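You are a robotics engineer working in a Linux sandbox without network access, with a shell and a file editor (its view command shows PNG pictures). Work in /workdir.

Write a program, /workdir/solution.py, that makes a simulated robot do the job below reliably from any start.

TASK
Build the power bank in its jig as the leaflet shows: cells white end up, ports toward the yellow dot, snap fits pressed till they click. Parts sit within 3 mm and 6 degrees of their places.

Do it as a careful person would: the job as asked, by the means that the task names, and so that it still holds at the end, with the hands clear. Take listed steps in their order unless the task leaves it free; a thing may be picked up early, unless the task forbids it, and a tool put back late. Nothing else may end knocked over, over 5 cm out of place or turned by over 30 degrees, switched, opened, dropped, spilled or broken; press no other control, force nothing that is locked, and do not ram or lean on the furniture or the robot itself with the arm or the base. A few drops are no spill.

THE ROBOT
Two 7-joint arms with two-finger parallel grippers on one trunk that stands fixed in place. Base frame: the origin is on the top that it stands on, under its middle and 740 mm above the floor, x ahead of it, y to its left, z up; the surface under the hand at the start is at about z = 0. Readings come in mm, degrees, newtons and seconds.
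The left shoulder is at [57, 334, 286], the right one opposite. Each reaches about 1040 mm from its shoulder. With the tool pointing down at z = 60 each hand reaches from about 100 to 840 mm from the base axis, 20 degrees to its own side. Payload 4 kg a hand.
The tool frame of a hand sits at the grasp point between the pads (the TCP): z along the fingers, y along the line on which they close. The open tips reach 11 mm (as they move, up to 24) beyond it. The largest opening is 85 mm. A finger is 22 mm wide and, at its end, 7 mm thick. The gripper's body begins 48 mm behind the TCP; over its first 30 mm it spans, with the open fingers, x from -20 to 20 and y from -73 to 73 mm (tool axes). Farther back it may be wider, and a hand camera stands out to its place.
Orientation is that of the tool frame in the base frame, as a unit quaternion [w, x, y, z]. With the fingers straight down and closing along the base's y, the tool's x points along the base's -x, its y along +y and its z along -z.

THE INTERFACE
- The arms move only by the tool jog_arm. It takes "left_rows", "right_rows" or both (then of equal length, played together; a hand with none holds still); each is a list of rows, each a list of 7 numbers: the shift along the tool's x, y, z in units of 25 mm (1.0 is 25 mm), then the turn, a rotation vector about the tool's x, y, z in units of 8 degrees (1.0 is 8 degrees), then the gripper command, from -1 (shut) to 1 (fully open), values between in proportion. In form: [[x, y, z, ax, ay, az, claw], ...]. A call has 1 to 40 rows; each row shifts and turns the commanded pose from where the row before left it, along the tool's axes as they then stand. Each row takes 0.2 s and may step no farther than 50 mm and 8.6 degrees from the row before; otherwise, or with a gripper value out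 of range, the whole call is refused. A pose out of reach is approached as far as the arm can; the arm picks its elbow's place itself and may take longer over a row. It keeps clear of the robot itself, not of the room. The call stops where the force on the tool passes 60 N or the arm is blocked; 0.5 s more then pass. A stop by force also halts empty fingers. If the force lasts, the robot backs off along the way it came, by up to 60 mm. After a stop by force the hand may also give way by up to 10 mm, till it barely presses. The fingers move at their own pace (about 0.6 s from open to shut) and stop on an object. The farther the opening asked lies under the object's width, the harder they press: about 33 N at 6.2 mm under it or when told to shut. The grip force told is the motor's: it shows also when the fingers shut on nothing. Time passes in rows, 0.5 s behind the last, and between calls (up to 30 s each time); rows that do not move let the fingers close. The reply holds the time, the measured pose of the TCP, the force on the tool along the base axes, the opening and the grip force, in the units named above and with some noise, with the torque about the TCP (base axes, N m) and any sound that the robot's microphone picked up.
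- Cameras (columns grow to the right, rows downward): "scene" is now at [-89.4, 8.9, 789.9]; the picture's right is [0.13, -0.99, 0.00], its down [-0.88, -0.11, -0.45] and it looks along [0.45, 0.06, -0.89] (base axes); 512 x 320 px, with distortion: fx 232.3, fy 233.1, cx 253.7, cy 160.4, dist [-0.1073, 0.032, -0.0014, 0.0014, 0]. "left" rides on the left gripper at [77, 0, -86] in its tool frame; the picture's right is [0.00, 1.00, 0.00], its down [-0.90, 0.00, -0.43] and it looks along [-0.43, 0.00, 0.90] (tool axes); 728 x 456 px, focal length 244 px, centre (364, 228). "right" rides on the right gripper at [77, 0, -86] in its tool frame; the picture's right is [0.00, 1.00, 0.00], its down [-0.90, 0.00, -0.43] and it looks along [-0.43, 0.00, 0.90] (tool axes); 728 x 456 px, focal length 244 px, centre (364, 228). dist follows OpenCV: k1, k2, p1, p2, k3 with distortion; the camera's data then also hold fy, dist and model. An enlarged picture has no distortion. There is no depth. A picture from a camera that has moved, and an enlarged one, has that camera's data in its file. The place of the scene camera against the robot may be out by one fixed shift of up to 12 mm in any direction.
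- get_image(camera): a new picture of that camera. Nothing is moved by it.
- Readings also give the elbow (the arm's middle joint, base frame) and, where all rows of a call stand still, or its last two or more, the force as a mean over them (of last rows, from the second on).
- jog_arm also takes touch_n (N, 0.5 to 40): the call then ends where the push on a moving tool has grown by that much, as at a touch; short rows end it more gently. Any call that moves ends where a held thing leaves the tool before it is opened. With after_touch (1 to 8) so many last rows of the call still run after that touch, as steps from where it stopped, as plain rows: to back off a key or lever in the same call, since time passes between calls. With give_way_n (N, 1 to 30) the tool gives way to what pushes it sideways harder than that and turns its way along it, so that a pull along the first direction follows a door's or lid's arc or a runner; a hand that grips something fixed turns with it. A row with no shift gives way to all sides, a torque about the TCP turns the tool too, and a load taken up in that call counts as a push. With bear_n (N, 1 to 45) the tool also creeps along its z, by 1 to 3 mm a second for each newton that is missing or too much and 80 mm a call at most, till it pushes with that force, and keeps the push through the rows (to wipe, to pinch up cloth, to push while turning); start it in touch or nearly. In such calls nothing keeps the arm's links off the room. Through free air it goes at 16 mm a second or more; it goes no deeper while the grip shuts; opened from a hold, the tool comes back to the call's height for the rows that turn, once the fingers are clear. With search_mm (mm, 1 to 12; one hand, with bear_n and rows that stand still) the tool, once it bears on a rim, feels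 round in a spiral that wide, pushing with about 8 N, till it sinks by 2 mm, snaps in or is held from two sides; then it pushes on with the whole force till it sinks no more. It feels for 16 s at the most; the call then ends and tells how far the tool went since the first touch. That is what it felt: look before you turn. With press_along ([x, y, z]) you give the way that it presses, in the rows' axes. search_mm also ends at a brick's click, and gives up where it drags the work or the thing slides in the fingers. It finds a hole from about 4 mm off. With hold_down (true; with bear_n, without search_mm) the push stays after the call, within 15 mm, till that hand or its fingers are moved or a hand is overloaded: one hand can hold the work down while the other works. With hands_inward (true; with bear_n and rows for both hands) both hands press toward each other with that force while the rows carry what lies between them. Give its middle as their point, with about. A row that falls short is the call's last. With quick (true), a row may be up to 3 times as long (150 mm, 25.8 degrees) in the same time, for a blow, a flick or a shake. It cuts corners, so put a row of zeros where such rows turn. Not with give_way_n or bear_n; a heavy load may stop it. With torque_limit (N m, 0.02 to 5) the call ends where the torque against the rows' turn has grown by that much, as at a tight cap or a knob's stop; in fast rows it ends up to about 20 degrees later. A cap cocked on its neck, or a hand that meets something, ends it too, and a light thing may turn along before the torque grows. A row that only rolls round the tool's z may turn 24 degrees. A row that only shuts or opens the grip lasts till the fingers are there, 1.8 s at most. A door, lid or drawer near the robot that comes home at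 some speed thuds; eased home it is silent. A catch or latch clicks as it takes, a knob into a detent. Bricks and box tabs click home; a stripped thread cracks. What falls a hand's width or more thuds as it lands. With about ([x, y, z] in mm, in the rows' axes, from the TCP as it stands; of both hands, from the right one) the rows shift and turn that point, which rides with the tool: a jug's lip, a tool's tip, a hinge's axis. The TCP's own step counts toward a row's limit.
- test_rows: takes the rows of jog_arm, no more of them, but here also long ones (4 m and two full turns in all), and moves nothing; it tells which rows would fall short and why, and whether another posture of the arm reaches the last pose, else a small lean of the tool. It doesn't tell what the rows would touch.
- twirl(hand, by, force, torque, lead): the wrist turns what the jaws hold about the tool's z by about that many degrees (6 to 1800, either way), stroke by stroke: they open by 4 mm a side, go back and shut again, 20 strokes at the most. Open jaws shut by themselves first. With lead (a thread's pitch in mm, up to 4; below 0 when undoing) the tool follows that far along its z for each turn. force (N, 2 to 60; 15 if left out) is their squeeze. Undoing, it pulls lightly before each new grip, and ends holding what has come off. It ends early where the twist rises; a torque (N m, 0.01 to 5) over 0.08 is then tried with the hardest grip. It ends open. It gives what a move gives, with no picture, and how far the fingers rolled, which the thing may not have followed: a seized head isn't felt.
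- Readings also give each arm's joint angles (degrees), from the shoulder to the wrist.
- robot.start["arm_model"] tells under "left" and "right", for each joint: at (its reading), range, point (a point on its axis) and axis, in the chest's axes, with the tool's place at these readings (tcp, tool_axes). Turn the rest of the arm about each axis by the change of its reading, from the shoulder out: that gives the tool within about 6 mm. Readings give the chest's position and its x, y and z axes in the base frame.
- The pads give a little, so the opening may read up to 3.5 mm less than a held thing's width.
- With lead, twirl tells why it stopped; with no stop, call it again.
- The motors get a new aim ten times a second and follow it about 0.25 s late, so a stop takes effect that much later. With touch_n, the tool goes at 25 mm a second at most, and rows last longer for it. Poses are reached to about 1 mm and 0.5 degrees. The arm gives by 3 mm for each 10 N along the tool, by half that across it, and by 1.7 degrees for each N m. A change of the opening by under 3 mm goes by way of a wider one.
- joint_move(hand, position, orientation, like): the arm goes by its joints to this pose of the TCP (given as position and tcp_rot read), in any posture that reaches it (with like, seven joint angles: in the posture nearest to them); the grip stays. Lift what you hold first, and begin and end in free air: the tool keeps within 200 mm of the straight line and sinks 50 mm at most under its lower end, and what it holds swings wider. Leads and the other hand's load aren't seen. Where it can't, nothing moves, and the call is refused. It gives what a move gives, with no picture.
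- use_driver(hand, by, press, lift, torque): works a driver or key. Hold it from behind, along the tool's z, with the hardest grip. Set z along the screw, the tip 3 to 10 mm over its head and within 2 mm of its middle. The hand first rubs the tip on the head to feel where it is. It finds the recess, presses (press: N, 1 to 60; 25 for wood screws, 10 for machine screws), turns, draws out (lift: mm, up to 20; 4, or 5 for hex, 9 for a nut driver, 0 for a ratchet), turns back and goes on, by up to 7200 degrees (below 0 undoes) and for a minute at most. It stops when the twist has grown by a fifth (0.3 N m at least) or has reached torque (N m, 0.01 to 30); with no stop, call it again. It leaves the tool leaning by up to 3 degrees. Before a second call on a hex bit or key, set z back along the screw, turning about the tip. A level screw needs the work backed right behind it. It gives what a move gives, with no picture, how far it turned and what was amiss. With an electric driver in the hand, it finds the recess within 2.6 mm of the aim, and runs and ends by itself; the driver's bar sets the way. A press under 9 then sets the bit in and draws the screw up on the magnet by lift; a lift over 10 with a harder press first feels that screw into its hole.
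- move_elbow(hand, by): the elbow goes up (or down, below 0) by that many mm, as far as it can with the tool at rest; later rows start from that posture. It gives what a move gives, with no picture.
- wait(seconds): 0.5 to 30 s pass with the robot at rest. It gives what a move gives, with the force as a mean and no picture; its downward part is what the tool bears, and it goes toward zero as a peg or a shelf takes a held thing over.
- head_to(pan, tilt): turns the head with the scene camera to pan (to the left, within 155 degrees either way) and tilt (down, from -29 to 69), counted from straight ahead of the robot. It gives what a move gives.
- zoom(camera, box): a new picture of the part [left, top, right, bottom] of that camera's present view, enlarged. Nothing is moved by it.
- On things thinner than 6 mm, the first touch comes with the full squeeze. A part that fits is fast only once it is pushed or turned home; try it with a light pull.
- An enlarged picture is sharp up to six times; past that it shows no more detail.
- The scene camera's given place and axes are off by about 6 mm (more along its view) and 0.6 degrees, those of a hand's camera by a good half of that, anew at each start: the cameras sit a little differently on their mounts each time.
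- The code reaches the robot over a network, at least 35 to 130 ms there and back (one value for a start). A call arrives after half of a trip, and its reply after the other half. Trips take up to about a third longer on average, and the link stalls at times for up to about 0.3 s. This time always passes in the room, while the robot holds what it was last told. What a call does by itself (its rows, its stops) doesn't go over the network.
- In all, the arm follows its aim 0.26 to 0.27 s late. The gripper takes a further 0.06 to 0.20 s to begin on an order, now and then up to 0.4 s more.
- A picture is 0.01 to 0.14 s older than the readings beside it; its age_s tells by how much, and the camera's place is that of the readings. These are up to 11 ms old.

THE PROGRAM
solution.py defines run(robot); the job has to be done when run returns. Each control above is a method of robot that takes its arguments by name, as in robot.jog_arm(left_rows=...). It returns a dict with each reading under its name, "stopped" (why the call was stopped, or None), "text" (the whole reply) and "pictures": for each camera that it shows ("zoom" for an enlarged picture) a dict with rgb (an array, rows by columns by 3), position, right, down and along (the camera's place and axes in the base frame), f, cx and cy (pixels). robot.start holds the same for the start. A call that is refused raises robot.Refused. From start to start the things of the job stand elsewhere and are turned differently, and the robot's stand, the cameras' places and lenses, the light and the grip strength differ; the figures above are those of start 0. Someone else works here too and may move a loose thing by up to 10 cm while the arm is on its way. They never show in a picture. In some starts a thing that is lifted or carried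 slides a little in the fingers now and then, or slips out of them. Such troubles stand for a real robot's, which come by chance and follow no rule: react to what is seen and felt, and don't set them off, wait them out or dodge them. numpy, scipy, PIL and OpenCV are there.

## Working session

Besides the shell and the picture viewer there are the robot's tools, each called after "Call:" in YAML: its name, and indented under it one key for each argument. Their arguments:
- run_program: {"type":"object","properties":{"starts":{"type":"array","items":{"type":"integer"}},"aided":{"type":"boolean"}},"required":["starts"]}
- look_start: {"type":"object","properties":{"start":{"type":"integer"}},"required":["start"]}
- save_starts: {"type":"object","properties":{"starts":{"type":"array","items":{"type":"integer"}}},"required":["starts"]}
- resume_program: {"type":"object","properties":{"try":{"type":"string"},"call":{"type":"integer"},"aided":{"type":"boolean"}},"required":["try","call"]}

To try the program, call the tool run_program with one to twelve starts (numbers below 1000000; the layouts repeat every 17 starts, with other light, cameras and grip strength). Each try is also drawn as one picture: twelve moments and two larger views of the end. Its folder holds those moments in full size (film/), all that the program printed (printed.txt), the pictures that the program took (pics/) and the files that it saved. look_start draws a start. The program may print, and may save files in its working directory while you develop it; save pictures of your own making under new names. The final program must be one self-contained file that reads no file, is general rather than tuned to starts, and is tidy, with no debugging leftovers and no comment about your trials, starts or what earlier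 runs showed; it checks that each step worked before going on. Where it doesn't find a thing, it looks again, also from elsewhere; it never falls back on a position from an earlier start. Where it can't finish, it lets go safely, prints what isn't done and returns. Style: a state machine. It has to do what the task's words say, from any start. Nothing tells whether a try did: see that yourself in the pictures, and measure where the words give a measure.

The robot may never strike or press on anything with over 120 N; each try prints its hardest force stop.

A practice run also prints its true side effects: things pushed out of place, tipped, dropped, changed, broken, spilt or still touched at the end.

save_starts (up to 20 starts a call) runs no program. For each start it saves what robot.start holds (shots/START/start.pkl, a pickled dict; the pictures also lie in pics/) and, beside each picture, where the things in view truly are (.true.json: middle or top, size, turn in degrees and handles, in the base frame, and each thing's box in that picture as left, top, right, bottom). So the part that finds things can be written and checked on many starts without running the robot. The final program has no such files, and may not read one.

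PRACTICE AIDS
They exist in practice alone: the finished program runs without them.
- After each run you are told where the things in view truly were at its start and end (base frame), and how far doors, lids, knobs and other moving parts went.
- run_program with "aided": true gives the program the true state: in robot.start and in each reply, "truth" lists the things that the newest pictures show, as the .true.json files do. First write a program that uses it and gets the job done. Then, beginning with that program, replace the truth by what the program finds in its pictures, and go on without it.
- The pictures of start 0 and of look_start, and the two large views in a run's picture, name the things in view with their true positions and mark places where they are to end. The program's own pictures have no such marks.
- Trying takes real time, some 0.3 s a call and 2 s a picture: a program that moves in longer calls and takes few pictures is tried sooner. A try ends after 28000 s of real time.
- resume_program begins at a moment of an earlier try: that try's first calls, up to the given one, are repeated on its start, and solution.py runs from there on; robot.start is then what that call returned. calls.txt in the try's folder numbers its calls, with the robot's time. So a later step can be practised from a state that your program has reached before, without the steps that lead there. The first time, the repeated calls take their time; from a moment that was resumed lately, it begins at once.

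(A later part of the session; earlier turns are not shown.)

```bash
cd /workdir; cat src/c_models.py src/f_bench.py
```

```text
# ------------------------------------------------------------------ shapes

class Prism:
    """An upright prism with rounded corners; a hole is only its rims."""

    def __init__(self, length, width, z0, z1, x=0.0, y=0.0, r=0.0, hole=False, rims=(0, 1), bevel=0.0):
        self.z, self.hole, self.rims = (z0, z1), hole, rims
        self.rim_heights = (z0 + bevel, z1 - bevel)
        self.middle, self.half = np.array([x, y]), np.array([length, width]) / 2
        points, normals = [], []
        core = self.half - r
        signs = np.array([(1, 1), (-1, 1), (-1, -1), (1, -1)])
        spacing = 2.5 if length > 40 else 1.2
        for k in range(4):
            for angle in (np.arange(r * 1.3 // 1) + 0.5) / max(r * 1.3 // 1, 1) if r > 1.6 else ():
                normal = np.array([np.cos((k + angle) * np.pi / 2), np.sin((k + angle) * np.pi / 2)])
                points.append(signs[k] * core + r * normal)
                normals.append(normal)
            a, b = signs[k] * core, signs[(k + 1) % 4] * core
            normal = (signs[k] + signs[(k + 1) % 4]) / 2
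            count = int(np.linalg.norm(b - a) / spacing)
            for t in (np.arange(count) + 0.5) / max(count, 1):
                points.append(a + t * (b - a) + r * normal)
                normals.append(normal)
        self.outline = np.reshape(points, (-1, 2)) + self.middle
        self.normals = np.reshape(normals, (-1, 2))
        angles = np.arange(16) * np.pi / 8 if r > 1.6 else np.arange(4) * np.pi / 2
        sides = np.c_[np.cos(angles), np.sin(angles)]
        self.core, self.r = signs * core + self.middle, r
        self.planes = np.r_[np.c_[sides, 0 * angles], [[0, 0, 1], [0, 0, -1]]]
        self.offsets = np.r_[(sides @ self.core.T).max(1) + r, z1 - bevel, -z0 - bevel]
        ring = (self.core[:, None] + r * sides).reshape(-1, 2)
        ring = cv2.convexHull(ring.astype(np.float32))[:, 0] if r > 1.6 else signs * self.half + self.middle
        self.corners = np.array([(*p, z) for z in self.z for p in ring])

    def surface(self):
        """Points on its sides and its top, a few mm apart."""
        ring = np.r_[self.outline[::2], self.corners[:, :2]]
        heights = np.linspace(*self.z, int((self.z[1] - self.z[0]) / 12) + 2)
        across = [np.linspace(-h, h, int(h / 4) + 3)[1:-1] for h in self.half - 0.3 * self.r]
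        inner = list(product(*across)) + self.middle
        return np.array([(*p, z) for z in heights for p in ring] + [(*p, self.z[1]) for p in inner])

    def edges(self, eye):
        """Points and directions of the edges that face the eye."""
        facing = ((eye[:2] - self.outline) * self.normals).sum(1) > 0
        along = np.c_[-self.normals[:, 1], self.normals[:, 0], np.zeros(len(facing))]
        points, directions = [np.zeros((0, 3))], [np.zeros((0, 3))]
        for rim in self.rims:
            seen = (eye[2] > self.z[1] if rim else eye[2] < self.z[0]) | (facing & (not self.hole))
            points.append(np.c_[self.outline, np.full(len(seen), self.rim_heights[rim])][seen])
            directions.append(along[seen])
        heights = np.arange(self.z[0] + 1.5, self.z[1] - 1, 1.5)
        if not self.hole and len(heights):
            for corner in self._tangent_corners(eye):
                points.append(np.c_[np.tile(corner, (len(heights), 1)), heights])
                directions.append(np.tile([0.0, 0, 1], (len(heights), 1)))
        return np.concatenate(points), np.concatenate(directions)

    def _tangent_corners(self, eye):
        away = self.core - eye[:2]
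        distance = np.linalg.norm(away, axis=1)
        if np.all(abs(eye[:2] - self.middle) < self.half + 1):
            return []
        base = heading(self.middle - eye[:2])
        found = []
        for side in (1, -1):
            angles = side * wrap(heading(away.T) - base) + np.degrees(np.arcsin(np.minimum(self.r / distance, 1)))
            k = angles.argmax()
            normal = np.radians(base + side * (angles[k] + 90))
            found.append(self.core[k] + self.r * np.array([np.cos(normal), np.sin(normal)]))
        return found

    def hides(self, points, eye, margin):
        """Which points lie behind the prism, grown by margin, as seen from the eye."""
        start = points @ self.planes.T - self.offsets - margin
        slope = (eye - points) @ self.planes.T
        t = -start / np.where(abs(slope) < 1e-9, 1e-9, slope)
        enter = np.where(slope < -1e-9, t, 0).max(1)
        leave = np.where(slope < -1e-9, 1, t).min(1)
        return np.maximum(enter, 0) < leave


def disc(diameter, z0, z1, x=0.0, y=0.0, **options):
    return Prism(diameter, diameter, z0, z1, x, y, diameter / 2, **options)


class Easel:
    """A sheet that leans back from its foot at x = 0."""
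    hole, width, height, lean, depth = False, 420.0, 265.0, 0.52, 195.0

    def __init__(self):
        section = [(0, 0), (self.lean * self.height, self.height), (self.depth, self.height), (self.depth, 0)]
        self.corners = np.array([(x, y, z) for x, z in section for y in (-self.width / 2, self.width / 2)])

    def surface(self):
        heights, half = np.linspace(0, self.height, 34), self.width / 2
        return np.array([(self.lean * z, y, z) for z in heights for y in np.linspace(-half, half, 36)]
                        + [(x, y, z) for z in heights[::2] for y in (-half, half)
                           for x in np.arange(self.lean * z, self.depth, 14)])


UPRIGHT, OVERTURNED, ON_END = np.eye(4), turn("x", 180), turn("y", 90)
ON_SIDE = turn("x", 90)
ROLLED = (OVERTURNED, ON_SIDE, inv(ON_SIDE))
ON_PEGS = (turn("x", 159), turn("x", -159))


@dataclass(eq=False)
class Kind:
    """A kind of thing.  Its origin is the middle of its underside, x points to the ports."""
    name: str
    colours: tuple
    prisms: list
    symmetry: int = 180        # the turn after which it looks the same; 0 if it is round
    glossy: bool = False       # whether it may mirror the mat or the light
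    spots: tuple = ()          # (x, y, z, colours) on its top or underside: what tells it from a like thing
    tumbled: tuple = ()        # the ways it can lie other than upright
    grip: tuple = ()           # x, height of the finger tips and width where it is held
    press: tuple = ()          # x, height and opening of the finger tips that press it, and their force
    snaps: bool = False
    seat: float = 0.0          # height of its underside over the jig's plate when built in
    entry: float = 0.0         # how far over its seat it first meets what it goes on
    places: tuple = (0.0,)     # where along the jig it belongs

    def __post_init__(self):
        self.solids = [p for p in self.prisms if not p.hole]
        self.corners = np.concatenate([p.corners for p in self.solids])
        self.surface = np.concatenate([p.surface() for p in self.solids])
        self.size = np.ptp(self.corners, axis=0)
        self.middle = np.array([0, 0, self.size[2] / 2])
        self.long, self.small = self.size[0] > 40, self.size.max() < 40

    def lengthwise(self, T):
        """The direction along which a thing of this kind lies at pose T."""
        return T[:3, 0 if self.long or abs(T[2, 2]) > 0.7 else 2]

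    def resembles(self, other):
        return bool(set(self.colours) & set(other.colours))


PITCH = 20.4
POCKETS = tuple(PITCH * (k - 2.5) for k in range(6))
PORTS, SWITCH, LAMP = (42.0, 20.0), -8.0, -40.0
PLATE_TOP = 12.0
GROUND, PALE = ("mat", "shadow"), ("white", "steel")
DARK = tuple(colour for colour in COLOURS if colour != "white")

JIG = Kind("jig", ("slate", "steel", "white"), [
    Prism(182, 68, 0, PLATE_TOP, r=3),
    disc(10, PLATE_TOP, PLATE_TOP, 60, 27, hole=True),
    *[disc(6, PLATE_TOP, 12.6, x, y, hole=True) for x in (-84, 84) for y in (-26, 26)],
    *[Prism(10, 40, PLATE_TOP, 17, x, r=1) for x in (-70.5, 70.5)],
    *[Prism(20, 5.5, PLATE_TOP, 16, x, y, r=1) for x in (-55.5, 55.5) for y in (-17.2, 17.2)],
], symmetry=360, spots=((60, 27, PLATE_TOP, ("yellow",)),))

LEAFLET = Kind("leaflet", PALE, [Easel()], symmetry=360)
PILLAR = Kind("pillar of the robot", PALE, [disc(110, 0, 330)], symmetry=0)
PILLARS = ((57, 334), (57, -334), (-15, 0))
CELL_RACK = Kind("cell rack", ("wood", "orange"), [Prism(200, 36, 0, 22, r=3)])
STOPPER_STAND = Kind("stopper stand", ("wood", "orange"), [Prism(76, 28, 0, 10, r=3)])
BOARD_REST = Kind("board rest", ("slate",), [Prism(106, 28, 0, 3), *[Prism(8, 28, 3, 12, x) for x in (-49, 49)]])

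BOTTOM_CAP = Kind("bottom cap", PALE, [
    Prism(130.2, 28.1, 0, 7, r=3), Prism(125.2, 22.9, 7, 10, r=1),
    *[disc(5, 10, 14, x, rims=(0,)) for x in (-41, 41)],
], spots=tuple((x, 0, z, ("white",)) for x in (-20, -8, 8, 20) for z in (0, 10)), tumbled=ON_PEGS + ROLLED,
    grip=(0, 1.5, 28), press=(0, 10, 0, 24), snaps=True, entry=5)

BLACK_HOLDER = Kind("black cell holder", ("black",), [
    Prism(125, 22.9, 0, 25, r=2), *[disc(19.9, 25, 25, x, hole=True, rims=(1,)) for x in POCKETS],
], tumbled=ROLLED, grip=(0, 3, 22.9), press=(0, 25, 8, 18), snaps=True, seat=10.2, entry=4)

CELL = Kind("cell", ("purple",), [
    disc(18.3, 0, 65, bevel=1.2), disc(13.2, 65, 65, hole=True, rims=(1,)), disc(7.4, 65, 66, rims=(1,)),
], symmetry=0, spots=tuple((x, y, 65, ("white",)) for x, y in ((5.2, 0), (-5.2, 0), (0, 5.2), (0, -5.2))),
    tumbled=(OVERTURNED, ON_END), grip=(0, 30, 18.3), seat=15, entry=20, places=POCKETS)

RED_HOLDER = Kind("red cell holder", ("red",), [
    Prism(124.5, 23, 0, 14, r=1), *[disc(3.3, 14, 18.5, x, rims=(0,)) for x in (-56, 56)],
    *[disc(20, 0, 0, x, hole=True, rims=(0,)) for x in POCKETS],
], tumbled=ON_PEGS + ROLLED, grip=(0, 2, 23), press=(0, 14, 0, 20), seat=71.1, entry=10)

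BOARD = Kind("charge board", ("green", "teal"), [
    Prism(121.9, 20.9, 0, 1.6), *[Prism(14.3, 7, 1.6, 13, x) for x in PORTS],
    Prism(8, 8, 1.6, 5.6, SWITCH), Prism(8, 8, 1.6, 5.6, -21, r=1), disc(8, 1.6, 5.6, LAMP),
    *[disc(4.3, 0, 1.6, x, hole=True) for x in (-56, 56)],
], symmetry=360, glossy=True, spots=((LAMP, 0, 5, ("yellow",)),), tumbled=(turn("x", 132), turn("x", -132)),
    grip=(31, 4, 7), press=(20, 13, 0, 12), snaps=True, seat=85.2, entry=4.5)

REFLECTOR = Kind("torch reflector", PALE + ("black",), [
    disc(14.8, 0, 11), disc(11.5, 11, 11, hole=True, rims=(1,)), disc(8.4, 0, 0, hole=True, rims=(0,)),
], symmetry=0, glossy=True, tumbled=(OVERTURNED, ON_END),
    spots=tuple((x, y, z, PALE) for x, y in ((6, 0), (-6, 0), (0, 6), (0, -6)) for z in (0, 11)),
    grip=(0, 2, 14.8), press=(0, 11, 0, 10), snaps=True, seat=86.8, entry=4, places=(LAMP,))

SLEEVE = Kind("sleeve", ("teal",), [
    Prism(129.6, 27.7, 0, 92, r=3), Prism(126.4, 24, 0, 92, r=1, hole=True),
], tumbled=(ON_SIDE,), grip=(0, 56, 28), press=(0, 92, 19, 20), snaps=True, seat=7.2, entry=91)

TOP_CAP = Kind("top cap", PALE, [
    Prism(129.6, 27.9, 3, 10, r=3.5), Prism(125, 23, 0, 3, r=1), Prism(120.6, 18.8, 0, 0, hole=True, rims=(0,)),
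    *[Prism(12.5, 4.6, 0, 10, x, hole=True) for x in PORTS],
    disc(12.4, 10, 10, SWITCH, hole=True, rims=(1,)), disc(16.4, 10, 10, LAMP, hole=True, rims=(1,)),
], symmetry=360, tumbled=ROLLED,
    spots=tuple((x, y, z, colours) for z in (0, 10) for x, y, colours in
                ((20, 0, DARK), (42, 0, DARK), (LAMP, 0, DARK), (-21, 0, ("white",)), (42, 6, ("white",)))),
    grip=(0, 4, 27.9), press=(6, 10, 0, 24), snaps=True, seat=96.1, entry=3)

LENS = Kind("torch lens", ("yellow",), [disc(15.9, 0, 9, bevel=0.9)], symmetry=0, tumbled=(ON_END,),
            grip=(0, 4.8, 15.9), press=(0, 9, 0, 12), snaps=True, seat=101.9, entry=4.2, places=(LAMP,))

BUTTON = Kind("button", ("orange",), [disc(11.9, 0, 9, bevel=0.9)], symmetry=0, tumbled=(ON_END,),
              grip=(0, 4.8, 11.9), press=(0, 9, 0, 12), snaps=True, seat=101.9, entry=4.2, places=(SWITCH,))

STOPPER = Kind("dust stopper", ("black",), [
    Prism(15.8, 9.1, 6, 14, r=1, bevel=0.9), Prism(12, 4.2, 0, 6, r=0.5),
], tumbled=(OVERTURNED, ON_SIDE, ON_END),
    grip=(0, 7, 9.1), press=(0, 14, 0, 20), snaps=True, seat=100.1, entry=6, places=PORTS)

LEAFLET_STEPS = (BOTTOM_CAP, BLACK_HOLDER, CELL, RED_HOLDER, BOARD, REFLECTOR, SLEEVE, TOP_CAP,
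                 LENS, BUTTON, STOPPER)
LATE_PARTS = LEAFLET_STEPS[3:]
POWER_BANK = Kind("power bank", (), [Prism(130, 28, 0, 106), Prism(100, 16, 106, 114)])
DULL_PARTS = (REFLECTOR, STOPPER)      # a patch of shadow may be taken for one of these
FIXTURES = (CELL_RACK, STOPPER_STAND, BOARD_REST)

# Things that may hide others come first; those that look alike go together.
SEARCH_ORDER = ((CELL_RACK,), (CELL,), (SLEEVE,), (BOARD,), (RED_HOLDER,), (BLACK_HOLDER,), (TOP_CAP, BOTTOM_CAP),
                (STOPPER_STAND,), (BOARD_REST,), (LENS,), (BUTTON,), DULL_PARTS)


@dataclass(eq=False)
class Thing:
    kind: Kind
    pose: np.ndarray
    score: float = 1.0         # how well the pictures bear it out
    examined: bool = False     # whether its pose was measured from close by, or given to it by the hand

    @property
    def middle(self):
        return apply(self.pose, self.kind.middle)

    @property
    def corners(self):
        return apply(self.pose, self.kind.corners)

    @property
    def surface(self):
        return apply(self.pose, self.kind.surface)

    @property
    def level(self):
        return max(self.corners[:, 2].min(), 0.0)

    @property
    def top(self):
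        return self.corners[:, 2].max()

    @property
    def upright(self):
        return self.pose[2, 2] > 0.9

    def distance_to(self, other):
        """The gap between two things as seen from above; a mm or two where one lies over the other."""
        return float(cKDTree(other.surface[:, :2]).query(self.surface[:, :2])[0].min())

    def hidden_share(self, eye, others):
        """The share of it that taller things hide from an eye."""
        corners, hidden = self.corners, False
        for other in others:
            if other.kind is not LEAFLET and other.top > corners[:, 2].max() + 10:
                points, local_eye = apply(inv(other.pose), corners), apply(inv(other.pose), eye)
                hidden = hidden | other.kind.solids[0].hides(points, local_eye, 1.0)
        return float(np.mean(hidden))

    def overlaps(self, other):
        """Whether two sightings are so near that they must be of one thing."""
        reach = 12 if self.upright and other.upright else 0.4 * self.kind.size.max() + 6
        offset = apply(inv(self.pose), other.middle) - self.kind.middle
        if self.kind.long:
            return abs(offset[0]) < 0.7 * self.kind.size[0] and np.linalg.norm(offset[1:]) < 20
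        return np.linalg.norm(offset[:2] if self.upright else offset) < reach


def finger_reach(opening):
    """How far the finger tips stand out past the TCP."""
    return float(np.interp(opening, [0, 9, 17, 25, 35, 42, 64, 85],
                           [23.8, 24.4, 24.4, 24.0, 23.3, 22.1, 17.9, 10.8]))


def hand_boxes(opening):
    """The hand in its tool frame, as rows of x0, x1, y0, y1, z0, z1."""
    tip, y = finger_reach(opening), opening / 2
    finger = [(-11, 11, y, y + 7, tip - 38, tip), (-11, 11, y, y + 14, tip - 42, tip - 6.5),
              (-16, 16, y, y + 20, tip - 46, tip - 35), (-18, 18, y, y + 33, -60, tip - 40),
              (-20, 20, min(y, 12), min(y + 45, 73), -60, tip - 58)]
    body = [(-20, 20, -73, 73, -100, -48), (-40, 40, -42, 42, -220, -98), (-57, -20, -16, 16, -125, -83),
            (60, 101, -15, 15, -130, -82), (30, 82, -48, 48, -180, -134), (-52, 52, -52, 52, -360, -220)]
    return np.array(finger + [(a, b, -d, -c, e, f) for a, b, c, d, e, f in finger] + body, float)


def hand_prisms(opening):
    """What of the hand its own camera sees."""
    return [Prism(b - a, d - c, e, f, (a + b) / 2, (c + d) / 2)
            for a, b, c, d, e, f in hand_boxes(opening)[:11]]


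# ------------------------------------------------------------------ what is known of the bench

def distance_to_boxes(points, boxes):
    """How near points come to boxes, given as rows of x0, x1, y0, y1, z0, z1; 18 mm at most."""
    low, high, points = boxes[:, ::2].T, boxes[:, 1::2].T, points.T
    for axis in (2, 0, 1):
        points = points[:, (points[axis] > low[axis].min() - 18) & (points[axis] < high[axis].max() + 18)]
    squares = sum(np.maximum(abs(p - (a + b)[:, None] / 2) - (b - a)[:, None] / 2, 0) ** 2
                  for p, a, b in zip(points, low, high))
    return float(np.sqrt(squares.min(initial=18.0 ** 2)))


def box_corners(boxes):
    return np.array([corner for box in boxes for corner in product(box[:2], box[2:4], box[4:])])


def box_points(boxes):
    """Points all through boxes, 10 mm apart at most."""
    axes = [[np.linspace(a, b, int((b - a) / 10) + 2) for a, b in box.reshape(3, 2)] for box in boxes]
    return np.concatenate([np.stack(np.meshgrid(*lines), -1).reshape(-1, 3) for lines in axes])


def bounding_box(points):
    return np.c_[points.min(0), points.max(0)].reshape(1, 6)


class Bench:
    """The jig, the parts built into it, the loose things around it and the walls."""
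    GRID, FINE_GRID, EXTENT, RANGE = 10, 4, (1100, 1800), 570

    def __init__(self, jig, views):
        self.jig = jig
        self.plate = jig.pose @ shift(z=PLATE_TOP)
        self.fixed = [jig, find_leaflet(views, jig.pose), *[Thing(PILLAR, shift(x, y)) for x, y in PILLARS]]
        self.finished = Thing(POWER_BANK, self.plate)
        self.built, self.loose = [], []
        self.rejected = []         # sightings that a closer look did not bear out
        self.fallen = set()        # the kinds of which a part has left the fingers
        self.origin = np.array([-100.0, self.plate[1, 3] - self.EXTENT[1] / 2])
        self.extent = self._mat_extent(views)
        self.walls = self._walls()
        for view in views:
            self.update(view)

    # The room

    def _places(self, grid):
        return np.moveaxis(np.mgrid[:self.EXTENT[0]:grid, :self.EXTENT[1]:grid], 0, -1) + self.origin

    def _cells(self, places, grid):
        cells = np.clip(np.round((places[..., :2] - self.origin) / grid), 0, np.divide(self.EXTENT, grid) - 1)
        return tuple(np.moveaxis(cells.astype(int), -1, 0))

    def _mat_extent(self, views):
        """How far the mat goes ahead, to the right and to the left."""
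        places = self._places(self.GRID)
        points = np.dstack([places, np.zeros(places.shape[:2])])
        floor = np.zeros(places.shape[:2], bool)
        for view in views:
            pixels = view.project(points)
            u, v = np.moveaxis(np.clip(pixels, 0, view.size - 1).astype(int), -1, 0)
            floor |= view.inside(pixels) & (view.mask(*GROUND) | claim(self.jig, view))[v, u]
        floor = ndimage.binary_opening(floor, np.ones((3, 3)))
        regions, _ = ndimage.label(ndimage.binary_closing(floor, np.ones((3, 3)), iterations=4))
        x, y = np.moveaxis(places, -1, 0)
        off_mat = regions != regions[self._cells(self.plate[:3, 3], self.GRID)]
        ends = [np.ma.array(way, mask=off_mat).max(axis).compressed() for way, axis in ((x, 0), (-y, 1), (y, 1))]
        return np.array([np.percentile(values, 70) for values in ends]) * (1, -1, 1)

    def _walls(self):
        """Points on the robot's pillars and over the mat's edges, which count as walls except on the robot's side."""
        ahead, right, left = self.extent
        outline = [(ahead, y) for y in np.arange(right, left, self.GRID)]
        outline += product(np.arange(0, ahead, self.GRID), (right, left))
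        outline += [point + place for place in PILLARS for point in PILLAR.solids[0].outline[::6]]
        return np.array([(x, y, z) for x, y in outline for z in range(0, 700, 25)])

    def has_floor(self, place):
        ahead, right, left = self.extent
        return 0 < place[0] < ahead - 15 and right + 15 < place[1] < left - 15

    def holds(self, place):
        """Whether a part of the kit may be at a place."""
        return self.has_floor(place) and np.linalg.norm(place[:2] - self.plate[:2, 3]) < self.RANGE

    def obstacles(self, but=None, things=None):
        """Points on the walls and on all things, or on these, but one."""
        return np.concatenate([self.walls] + [thing.surface for thing in things or self.others() if thing is not but])

    def skyline(self, obstacles, margin):
        """A function that tells how high points must be to pass over the obstacles within a margin of them."""
        grid = self.FINE_GRID
        unknown = abs(self._places(grid)[..., 1] - self.plate[1, 3]) > self.RANGE + 90
        heights = np.float32(300 * unknown)
        np.maximum.at(heights, self._cells(obstacles, grid), obstacles[:, 2] + 14)
        heights = cv2.dilate(heights, cv2.getStructuringElement(cv2.MORPH_ELLIPSE, (margin // grid * 2 + 1,) * 2))
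        return lambda points: heights[self._cells(points, grid)]

    def headroom(self, place):
        """How high a load passes over a place: above the parts that may have been moved there or are not yet found."""
        tops = [thing.top for thing in self.loose
                if np.linalg.norm(thing.corners[:, :2] - place[:2], axis=1).min() < 160]
        tops += [kind.size[2] for kind in LEAFLET_STEPS if len(self.parts(kind)) < len(self.open_places(kind))]
        return 12 + max([16] + tops)

    # What lies where

    def update(self, view):
        """Forgets what a view shows to be gone and adds what is new in it."""
        for thing in list(self.loose):
            bare = bare_share(thing, view) or 0.0
            if bare > 0.8:
                self.loose.remove(thing)
            elif bare > 0.35:
                thing.score = min(thing.score, 0.7)
        for kind in filter(self.open_places, [kind for kind in LEAFLET_STEPS if kind in self.fallen]):
            self._look_on_jig(kind, view)
        groups = list(filter(None, (tuple(filter(self.open_places, kinds)) for kinds in SEARCH_ORDER)))
        for new in find_things(view, claims(self.fixed + self.built + self._sure(), view), self.holds, groups, 0.0):
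            if new.kind not in DULL_PARTS or not self._within(JIG, new.middle):
                self._note(new)
        likely = self.likely_parts()
        self.loose = [thing for thing in self.loose if thing in likely or thing.score > 0.7
                      or thing.kind in FIXTURES and thing is self.parts(thing.kind)[0]]

    def _look_on_jig(self, kind, view):
        """Looks for a fallen part on top of what is built, and on the jig's plate."""
        alike = np.zeros_like(view.hand_mask)
        for thing in self.built:
            alike &= ~view.covered(thing.kind.solids, thing.pose)
            if kind.resembles(thing.kind):
                alike |= claim(thing, view)
        due = next(filter(self.open_places, LEAFLET_STEPS))
        for base, level, taken in ((POWER_BANK, PLATE_TOP + due.seat + due.entry, alike),
                                   (JIG, PLATE_TOP, claims(self.fixed + self.built, view))):
            taken = taken | claims(self._sure(), view)
            for new in find_things(view, taken, lambda place: self._within(base, place), [(kind,)], level):
                self._note(new)

    def _sure(self):
        return [thing for thing in self.loose if thing.score > 0.72 or thing.level >= PLATE_TOP - 0.1]

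    def _within(self, base, place):
        return np.all(abs(apply(inv(self.plate), place)[:2]) < base.size[:2] / 2 + 2)

    def _note(self, new):
        """Takes a sighting in, unless there is a better one of that thing or it has twice come to nothing."""
        group = next(kinds for kinds in SEARCH_ORDER if new.kind in kinds)
        twins = [thing for thing in self.loose if thing.kind in group and thing.overlaps(new)]
        refuted = sum(thing.kind is new.kind and thing.overlaps(new) for thing in self.rejected) > 1
        if not refuted and all(new.score > thing.score for thing in twins):
            self.loose = [thing for thing in self.loose if thing not in twins] + [new]

    def forget(self, thing):
        self.loose = [other for other in self.loose if other is not thing]

    def reject(self, thing):
        self.forget(thing)
        self.rejected.append(thing)

    def build_in(self, kind):
        self.built.append(Thing(kind, self.seat(kind)))
        self.loose = [thing for thing in self.loose if self.open_places(thing.kind)]
        self.rejected.clear()

    def parts(self, kind):
        """The loose things of a kind, the surest first."""
        return sorted((thing for thing in self.loose if thing.kind is kind), key=attrgetter("score"), reverse=True)

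    def likely_parts(self):
        """Of each kind of part the surest sightings, as many as are still to be built in."""
        return [thing for kind in LEAFLET_STEPS for thing in self.parts(kind)[:len(self.open_places(kind))]]

    def others(self, thing=None):
        return [other for other in self.fixed + self.built + self.loose if other is not thing]

    def open_places(self, kind):
        """The places along the jig that still lack a part of a kind."""
        return kind.places[sum(thing.kind is kind for thing in self.built):]

    def seat(self, kind):
        """The pose of a part in the next place for its kind."""
        return self.plate @ shift(self.open_places(kind)[0], 0, kind.seat)

    def is_seated(self, thing):
        kind, off = thing.kind, inv(self.seat(thing.kind)) @ thing.pose
        turned = abs(wrap(heading(off[:3, 0]) * 360 / kind.symmetry)) * kind.symmetry / 360 if kind.symmetry else 0
        return np.linalg.norm(apply(off, kind.middle) - kind.middle) < 3.5 and off[2, 2] > 0.997 and turned < 4

    def seats(self, kind, held):
        """The poses that a part may have in the next place.  A round one is turned so that the fingers close across."""
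        yaws = range(0, 360, kind.symmetry) if kind.symmetry else np.array([0, 180]) - tool_yaw(inv(held))
        return [self.seat(kind) @ turn("z", yaw) for yaw in yaws]

    def loose_parts(self, T, boxes, but=None):
        """The loose parts that reach into boxes at pose T."""
        return [thing for thing in self.likely_parts()
                if thing is not but and distance_to_boxes(apply(inv(T), thing.surface), boxes) < 1.5]

    def in_the_way(self, kind):
        """The loose parts that would keep a part, or the hand with it, from its place."""
        x, tips, width = kind.grip
        tool = self.seat(kind) @ tool_down(x, 0, tips + finger_reach(width), 0)
        return (self.loose_parts(self.plate, np.array([[-70, 70, -18, 18, -12, 130]]))
                + self.loose_parts(tool, hand_boxes(width + 10)[:11]))

    def lying_on(self, thing):
        """The loose parts that would be thrown off if a thing were lifted."""
        inside = bounding_box(thing.kind.corners) + (4, -4, 4, -4, 0, 10)
        return [other for other in self.loose_parts(thing.pose, inside, thing)
                if other.middle[2] > thing.middle[2] - 1 and other.kind.long]
```

```bash
cd /workdir; cat src/g_arm.py; cat dev/log.py; cat dev/pst.py; cat dev/lg.sh; cat dev/build.sh
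```

```text
# ------------------------------------------------------------------ the arms

class Trouble(Exception):
    """A step did not go as planned."""


@dataclass
class Way:
    """Straight up to the first of the poses, along them by the joints, and straight down to the goal."""
    poses: list
    goal: np.ndarray
    then: tuple                # poses that must be in reach from the goal


def corner_angle(a, b, opposite):
    """The angle between the sides a and b of a triangle."""
    return np.degrees(np.arccos(np.clip((a * a + b * b - opposite * opposite) / (2 * a * b), -1, 1)))


class Arm:
    """One arm.  aim is the pose it has been told to hold, now the pose it reads.

    Its elbow is kept straight over the line from shoulder to wrist, and so clear of the walls.
    Its wrist is kept bent, always the same way, so that a small move of the tool is a small one of the joints.
    """
    INNER_REACH, OUTER_REACH = 262.0, 722.0
    UPPER_ARM, FOREARM, WRIST_LENGTH, JOINT_OFFSET = 421.0, 314.0, 309.0, 11.8
    WRIST_RANGES = (-150, 14, -167), (150, 112, 167)

    def __init__(self, robot, side, readings, sounds):
        self.robot, self.side, self.readings, self.sounds = robot, side, readings, sounds
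        self.sign = 1 if side == "left" else -1
        self.senses = np.array([-self.sign, 1, self.sign, 1, self.sign, 1, self.sign])
        self.shoulder = np.array(readings["chest position"]) + (60, 330 * self.sign, 0)
        self.aim = self.now
        self.opening = min(85.0, self.width)
        self.mount_error = np.zeros(6)
        self.mat_hue = None

    def reading(self, name):
        return np.array(self.readings[f"{self.side}_{name}"], float)

    @property
    def now(self):
        w, x, y, z = self.reading("tcp_rot")
        return pose(self.reading("position"), Rotation.from_quat([x, y, z, w]).as_matrix())

    @property
    def width(self):
        return float(self.reading("gripper_width"))

    @property
    def joints(self):
        return self.reading("joint angles")

    def call(self, control, **arguments):
        try:
            reply = getattr(self.robot, control)(**arguments)
        except self.robot.Refused as refusal:
            raise Trouble(f"{control} was refused: {refusal}") from None
        if "left_position" in reply:
            self.readings.update(reply)
        self.sounds += re.findall("snap|pop", str(reply.get("heard")))
        return reply

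    # Where the arm can go

    def tool_at(self, posture):
        """The pose of the tool at these joint angles."""
        a, b, c, d, e, f, g = posture * self.senses
        aside = self.sign * self.JOINT_OFFSET
        return (pose(self.shoulder) @ turn("z", a) @ turn("y", b) @ shift(0, aside, self.UPPER_ARM)
                @ turn("z", c) @ turn("y", d) @ shift(0, -aside, self.FOREARM)
                @ turn("z", e) @ turn("y", f) @ shift(z=self.WRIST_LENGTH) @ turn("z", g + 180))

    def wrist(self, T):
        """Where the wrist is from the shoulder."""
        return T[:3, 3] - self.WRIST_LENGTH * T[:3, 2] - self.shoulder

    def folding(self, wrist):
        """How far the upper arm leans and the elbow bends to put the wrist at a place."""
        reach = np.linalg.norm(wrist)
        lean = np.degrees(np.arccos(wrist[2] / reach)) - corner_angle(self.UPPER_ARM, reach, self.FOREARM)
        return np.array([lean, 180 - corner_angle(self.UPPER_ARM, self.FOREARM, reach)])

    def posture(self, T):
        """The joint angles at a pose; None if it is out of reach."""
        wrist = self.wrist(T)
        if not self.INNER_REACH <= np.linalg.norm(wrist) <= self.OUTER_REACH:
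            return None
        swing, (lean, bend) = heading(wrist), self.folding(wrist)
        if lean < -20 or lean + bend > 184:      # the elbow would stand out behind the shoulder or past the wrist
            return None
        hand = turn("y", -lean - bend) @ turn("z", -swing) @ T
        roll, pitch = heading(hand[:3, 2]), np.degrees(np.arccos(np.clip(hand[2, 2], -1, 1)))
        spin = heading((turn("y", -pitch) @ turn("z", -roll) @ hand)[:3, 0])
        angles = wrap(self.senses * (swing, lean, 0, bend, roll, pitch, spin + 180))
        return angles if np.array_equal(np.clip(angles[4:], *self.WRIST_RANGES), angles[4:]) else None

    def reaches(self, *poses):
        """Whether the arm can go through these poses without unwinding a joint."""
        last = self.posture(poses[0])
        for T in poses[1:]:
            angles = None if last is None else self.posture(T)
            last = None if angles is None or max(abs(angles - last)) > 70 else angles
        return last is not None

    def strain(self, T):
        """How awkward a pose is."""
        angles = self.posture(T)
        if angles is None:
            return np.inf
        wrist = self.wrist(T)
        x, y, _ = wrist + self.shoulder
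        across = max(-self.sign * T[1, 3] - 60, 0)
        near_trunk = max(np.interp(self.sign * y, (-330, -80, 120, 330), (320, 170, 170, -40)) - x, 0)
        return (0.1 * (abs(np.linalg.norm(wrist) - 490) + abs(angles[4]) + abs(angles[6] - 20))
                + 0.25 * across + 2 * near_trunk)

    def course(self, first, last, pull):
        """The poses on a move by the joints from one posture to another, drawn in toward the shoulder midway."""
        count = int(max(gap(self.tool_at(first), self.tool_at(last))[0] / 25, max(abs(last - first)) / 7)) + 3
        poses = []
        for angles, share in zip(np.linspace(first, last, count), abs(np.sin(np.linspace(0, np.pi, count))) ** 0.7):
            wrist = self.wrist(self.tool_at(angles))
            radius = np.linalg.norm(wrist[:2])
            kept = max(1 - pull * share / radius, min((self.INNER_REACH + 25) / radius, 1))
            lean, bend = self.folding(wrist * (kept, kept, 1)) - self.folding(wrist)
            poses.append(self.tool_at(angles + (0, lean, 0, bend, 0, -(lean + bend) * np.cos(np.radians(angles[4])), 0)))
        return poses

    def legs(self, poses, first):
        """The few of these poses between which moves by the joints keep to them all, from a posture on; or None."""
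        last = self.posture(poses[-1])
        if first is None or last is None:
            return None
        wanted = poses if len(poses) > 2 else [poses[0], blend(*poses, 0.5), poses[1]]
        between = np.linspace(first, last, len(wanted))
        strays = []
        for T, actual in zip(wanted[1:-1], map(self.tool_at, between[1:-1])):
            x, y, z = actual[:3, 3] - T[:3, 3]
            strays.append(max(np.hypot(x, y), -1.5 * z, z / 4, 2 * gap(T, actual)[1]))
        if max(strays) < (6 if len(poses) > 2 else 12):
            return poses[-1:]
        if len(poses) == 2:
            return None
        k = 1 + np.argmax(strays)
        before, after = self.legs(poses[:k + 1], first), self.legs(poses[k:], self.posture(poses[k]))
        return before and after and before + after

    def rows(self, poses, stride=45.0, swing=8.3):
        rows, last = [], self.aim
        for goal in poses:
            distance, angle = gap(last, goal)
            count = int(max(distance / stride, angle / swing)) + 1
            for T in [blend(last, goal, (k + 1) / count) for k in range(count)]:
                step = inv(last) @ T
                rows.append([*(step[:3, 3] / 25).tolist(), *(rotvec(step) / 8).tolist(), self.claw])
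                last = T
        return rows

    def can_follow(self, poses):
        """Asks the robot whether it reaches all of these poses in turn."""
        rows = self.rows(poses, stride=400, swing=60)
        return "every row is in reach" in self.call("test_rows", **{f"{self.side}_rows": rows})["text"]

    # Moving

    @property
    def claw(self):
        return float(np.clip(self.opening / 42.5 - 1, -1, 1))

    def jog(self, rows, **options):
        return self.call("jog_arm", **{f"{self.side}_rows": rows}, **options)

    def follow(self, poses, stride=45.0):
        """Goes through poses in free air."""
        rows = self.rows(poses, stride)
        for k in range(0, len(rows), 40):
            stopped = self.jog(rows[k:k + 40])["stopped"]
            if stopped:
                self.lose_aim()
                raise Trouble(stopped)
        self.aim = poses[-1]
        distance, angle = gap(self.aim, self.now)
        if distance > 10 or angle > 3.5:
            self.lose_aim()
            raise Trouble(f"the {self.side} arm fell short by {distance:.0f} mm and {angle:.0f} degrees")

    def lose_aim(self):
        self.aim = self.now

    def settle(self, T, tolerance=0.9):
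        """Goes straight to a pose close by.  If the tool ends off it, it is told the pose outright."""
        if max(gap(self.aim, T)) > 0.05:
            self.follow([T], 25)
        distance, angle = gap(T, self.now)
        if distance > tolerance or angle > 0.6 * tolerance:
            self.aim_at(T)

    def aim_at(self, T, posture=None):
        """Goes by the joints to a pose told outright, where rows tell only steps from the pose told before."""
        x, y, z, w = Rotation.from_matrix(T[:3, :3]).as_quat()
        like = self.joints if posture is None else posture
        stopped = self.call("joint_move", hand=self.side, position=T[:3, 3].tolist(), orientation=[w, x, y, z],
                            like=like.tolist())["stopped"]
        if stopped:
            self.lose_aim()
            raise Trouble(stopped)
        self.aim = T

    def go(self, way):
        if gap(self.aim, way.poses[0])[0] > 1 or abs(self.width - self.opening) > 2:
            self.follow(way.poses[:1])
        for T in self.legs(way.poses, self.joints) or way.poses[not self.reaches(way.poses[0]):]:
            self.aim_at(T, self.posture(T))
        if way.then and not self.can_follow([way.goal, *way.then]):
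            raise Trouble(f"the {self.side} arm cannot go on from here")
        self.settle(way.goal, 2.5)
        self.raise_elbow()

    def fly(self, goal):
        """A move high over everything, for as long as the bench is not known."""
        if self.reaches(goal):
            self.raise_elbow()
            self.aim_at(goal, self.posture(goal))

    def raise_elbow(self):
        """Brings the elbow back over the line from shoulder to wrist if it has swung out."""
        out = self.wrist(self.now)
        if abs(np.cross(out, self.reading("elbow") - self.shoulder)[2]) > 90 * np.linalg.norm(out[:2]):
            self.call("move_elbow", hand=self.side, by=300)

    def rise(self, height, stride=12.0):
        self.follow([shift(z=height) @ self.aim], stride)

    def lift(self, height):
        """Rises unless something holds the hand back.  Tells whether it came free."""
        return not self.feel(shift(z=height) @ self.aim, 8, 5)

    def feel(self, goal, force, stride=4.0):
        """Goes straight toward goal till the push has grown by force.  Tells whether it has."""
        start = self.aim
        stopped = self.jog(self.rows([goal], max(stride, gap(start, goal)[0] / 38)), touch_n=force)["stopped"]
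        if not stopped:
            self.aim = goal
        elif "as much as was asked" in stopped:
            way = goal[:3, 3] - start[:3, 3]
            self.aim = blend(start, goal, (self.now[:3, 3] - start[:3, 3]) @ way / (way @ way))
        else:
            self.lose_aim()
            raise Trouble(stopped)
        return bool(stopped)

    def bear(self, force, seconds=1.4, lift=0.0):
        """Pushes along the tool, giving way sideways, and eases off.  Tells the height reached."""
        self.jog([[0] * 6 + [self.claw]] * min(int(seconds / 0.2), 40), bear_n=force, give_way_n=1)
        reached = self.now
        self.aim_at(shift(z=lift) @ reached)
        return reached[2, 3]

    def set_fingers(self, opening):
        self.opening = opening
        self.jog([[0] * 6 + [self.claw]] * 2)

    def rest(self, seconds=0.5):
        self.call("wait", seconds=seconds)

    # Looking

    def look(self, points=None, margin=10.0, box=None):
        """An enlarged picture that holds these points with a margin, or else that box."""
        self.rest()
        if box is None:
            local = apply(inv(self.now @ CAMERA_MOUNT @ twist(self.mount_error)), points)
            depth = np.maximum(local[:, 2:], 30)
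            pixels = local[:, :2] / depth * CAMERA_F + np.divide(CAMERA_SIZE, 2)
            pad = margin / depth * CAMERA_F
            low, high = (pixels - pad).min(0), (pixels + pad).max(0)
            half = np.clip(max((high - low) / CAMERA_SIZE), 1 / 6, 1) * np.divide(CAMERA_SIZE, 2)
            middle = np.clip((low + high) / 2, half, CAMERA_SIZE - half)
            box = [*(middle - half), *(middle + half)]
        picture = self.call("zoom", camera=self.side, box=[float(v) for v in box])["pictures"]["zoom"]
        return self.view_of(picture)

    def view_of(self, picture):
        return View(picture, self.reading("position"), self.width, self.mount_error, self.mat_hue)




# ---- development only
import pickle, time as _time, zlib, traceback
np.set_printoptions(precision=2, suppress=True, linewidth=200)
LOG = open('log.txt', 'w'); VIEWS = []; CUR = {}
def L(*a): print(*a, file=LOG, flush=True)
_print = print
def print(*a, **k):
    _print(*a, **k)
    if 'file' not in k: _print('   PRINT', *a, file=LOG, flush=True)
def _wrap(owner, name, after):
    old = owner[name] if isinstance(owner, dict) else getattr(owner, name)
    def new(*a, **k):
        t = _time.time(); r = old(*a, **k); after(r, _time.time() - t, *a, **k); return r
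    if isinstance(owner, dict): owner[name] = new
    else: setattr(owner, name, new)
def _th(t): return '%s %s yaw %.1f tilt %.1f lvl %.1f s %.2f' % (t.kind.name, t.middle.round(1), heading(t.kind.lengthwise(t.pose)), np.degrees(np.arccos(np.clip(t.pose[2, 2], -1, 1))), t.level, t.score)
def _call(r, dt, arm, control, **k):
    CUR['n'] = CUR.get('n', 0) + 1
    if r.get('truth'): CUR['truth'] = r['truth']
    if control == 'test_rows':
        if 'every row is in reach' not in r['text']: L('     #%d test_rows' % CUR['n'], arm.side, r['text'][:230].replace('\n', ' '))
        return
    opts = {a: b for a, b in k.items() if a in ('touch_n', 'bear_n', 'give_way_n', 'search_mm')}
    if control in ('jog_arm', 'joint_move', 'move_elbow') or r.get('heard'):
        rows = k.get(arm.side + '_rows', [])
        L('     #%d %.1f %s %s n=%d' % (CUR['n'], r.get('time', 0), arm.side[0], control[:5], len(rows)), opts or '', arm.now[:3, 3], 'w %.1f' % arm.width, 'F', arm.reading('force'), ('HEARD ' + str(r['heard'])) if r.get('heard') else '', (r['stopped'] or '')[:200], ('E', arm.reading('elbow').round().tolist(), arm.reading('joint angles').round().tolist()) if control == 'move_elbow' or r['stopped'] and not opts else ('Q', arm.joints.round().astype(int).tolist()) if control == 'joint_move' else '')
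    if r.get('time', 0) > CUR.get('cap', 2200): raise SystemError('dev time cap')
_wrap(Arm, 'call', _call)
_c2 = Arm.call
def _call2(arm, control, **k):
    try: return _c2(arm, control, **k)
    except Trouble as t:
        L('     REFUSED', control, arm.side, 'at', arm.now[:3, 3], arm.joints.round().tolist(), {a: np.round(b, 2).tolist() for a, b in k.items() if a in ('position', 'orientation', 'like')}, t); raise
Arm.call = _call2
def _view(r, dt, arm, picture):
    r.n = len(VIEWS)
    VIEWS.append(dict(side=arm.side, pic={**picture, 'rgb': cv2.imencode('.png', picture['rgb'])[1]}, tcp=arm.reading('position'), w=arm.width, err=arm.mount_error, hue=arm.mat_hue, state=CUR.get('state'), call=CUR.get('n'), truth=CUR.get('truth')))
    L('     view', r.n)
_wrap(Arm, 'view_of', _view)
CASES = []
def _dump(things): return [(t.kind.name, t.pose, t.score, t.examined) for t in things]
def _true(r):
    tr = sorted([t for t in CUR.get('truth') or [] if r.kind.name.split()[-2 if r.kind.name[-3:] in ('cap', 'der') else -1] in t['name'] and r.kind.name.split()[-1] in t['name']], key=lambda t: np.linalg.norm(t['centre'] - r.middle))[:1]
    return ''.join('TRUE %s yaw %s tilt %s' % (t['centre'], t.get('yaw'), t.get('tilt')) for t in tr)
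def _measure(r, dt, thing, views, others, fallen=False):
    CASES.append(('measure', [v.n for v in views], _dump([thing]), _dump(others), _dump([r]), fallen)); L('   measure case', len(CASES) - 1, _th(thing), '->', _th(r), '%.1fs' % dt, _true(r))
_wrap(globals(), 'measure', _measure)
def _held(r, dt, kind, held, view):
    tr = [t for t in CUR.get('truth') or [] if kind.name.split()[-1] in t['name'] and np.linalg.norm(t['centre'] - apply(view.tool @ r.pose, kind.middle)) < 19]
    for t in tr: L('   truly off', apply(inv(view.tool), t['centre']) - apply(r.pose, kind.middle), 'from grip', apply(inv(view.tool), t['centre']) - apply(held, kind.middle), 'tilt', t.get('tilt'))
    CASES.append(('held', [view.n], kind.name, held, r.pose)); D = inv(shift(z=16)) @ r.pose @ inv(held) @ shift(z=16)
    L('   held case', len(CASES) - 1, kind.name, 'moved', D[:3, 3], rotvec(D), 'support %.2f n %d %.1fs' % (r.support, r.count, dt))
_wrap(globals(), 'measure_held', _held)
_wrap(globals(), 'calibrate', lambda r, dt, *a: L('   calibrate', r[0][:3, 3], heading(r[0][:3, 0]), list(r[1].values()), r[2:], '%.1fs' % dt))
def _update(r, dt, bench, view, *a):
    new = [t for t in bench.loose if t not in CUR.get('loose', [])]; gone = [t for t in CUR.get('loose', []) if t not in bench.loose]
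    CUR['loose'] = list(bench.loose); CASES.append(('update', [view.n], _dump(bench.others()), len(bench.built), [k.name for k in bench.fallen]))
    L('   update %.1fs' % dt, a[1:] or '', ''.join('\n      + ' + _th(t) + (' ' + _true(t) if t.kind in bench.fallen else '') for t in new), ''.join('\n      - ' + _th(t) for t in gone))
_wrap(Bench, 'update', _update)
def _state(name):
    old = getattr(Builder, name)
    def new(self):
        CUR['state'] = name
        if self.bench: CUR['loose'] = list(self.bench.loose)
        L('%s %s t=%.0f real=%.0f cpu=%.0f' % (name.upper(), '%s@%d' % (self.kind.name, len(self.steps)) if self.steps else '', self.arms[0].readings['time'], _time.time() - CUR['t0'], _time.process_time()))
        r = old(self); g = self.grasp
        if name == 'choose' and g and r in (State.EXAMINE, State.TAKE):
            L('   grasp', g.arm.side, _th(g.thing), 'tool', g.tool[:3, 3], 'yaw %.0f lean %.0f open %.0f w %.1f detours %d cost %.0f' % (tool_yaw(g.tool), np.degrees(np.arcsin(g.tool[2, 0])), g.opening, g.width, g.detours, g.cost))
        if name == 'carry' and self.seat is not None: L('   goal', self.seat[:3, 3], 'tool z %.2f' % (self.seat @ inv(self.held))[2, 3])
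        if name == 'press': L('   press home z %.2f' % (PLATE_TOP + self.kind.seat + self.kind.press[1] + finger_reach(self.kind.press[2])), self.sounds)
        return r
    setattr(Builder, name, new)
for _s in State:
    if _s is not State.DONE: _state(_s.value)
def run(robot):
    CUR['t0'] = _time.time(); CUR['truth'] = robot.start.get('truth')
    if 'prepare' in globals(): prepare(robot)
    try: Builder(robot).run()
    except SystemError: print('dev time cap')
    except Exception: L(traceback.format_exc()); raise
    finally: pickle.dump((VIEWS, CASES), open('data.pkl', 'wb'))
import re,glob,sys,collections,numpy as np
ins=collections.defaultdict(list);prs=collections.defaultdict(list)
for f in sorted(sum([glob.glob('/workdir/runs/%s*/log.txt'%p) for p in sys.argv[1:]],[])):
    blocks=re.split(r'\n(?=[A-Z_]+ )',open(f).read());goal=None;n=collections.Counter()
    for b in blocks:
        m=re.search(r'tool z ([\d.]+)',b)
        if m: goal=float(m[1])
        h=re.match(r'(INSERT|PRESS) (.*?)@(\d+)',b)
        if not h: continue
        n[h[0]]+=1
        if n[h[0]]>3: continue
        calls=[(l,float(re.search(r'\[ *[-\d.]+ +[-\d.]+ +([-\d.]+) *\] w',l)[1])) for l in b.split('\n') if re.match(r' +#\d+ [\d.]+ [lr] ',l)]
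        if h[1]=='INSERT':
            ins[h[2]].append('/'.join('%.1f%s'%(z-goal,'s'*('snap' in l)+'P'*('pop' in l)) for l,z in calls if "'touch_n': 3" in l or 'bear_n' in l))
        else:
            m=re.search(r'press home z ([\d.]+)',b)
            if m: prs[h[2]].append('/'.join('%.1f%s'%(z-float(m[1]),'s'*('snap' in l)+'P'*('pop' in l)) for l,z in calls if "'touch_n': 2" in l or 'bear_n' in l))
for k in ins: print(k,'INS',' '.join(ins[k][:40]));print('    PRESS',' '.join(prs[k]))
#!/bin/bash
# lg.sh run from_pattern lines
awk -v p="$2" 'f||$0~p{f=1;print}' runs/$1/log.txt | grep -v "^     view\|update 0\.[0-9]s *$" | head -${3:-80} | sed 's/stopped in row \([0-9]*\) ([a-z]* hand): the force on the tool changed.*/TOUCH \1/; s/jog_a/j/; s/  */ /g; s/ real=.*//; s/ yaw 0.0 tilt 0.0//g; s/tilt 0.0 lvl 0.0 //g; s/touch_n/t/; s/, .give_way_n.: 1//' | cut -c1-${4:-160}
#!/bin/bash
cd /workdir; cat src/[a-y]_*.py "$@" > solution.py; python3 -m py_compile solution.py
```

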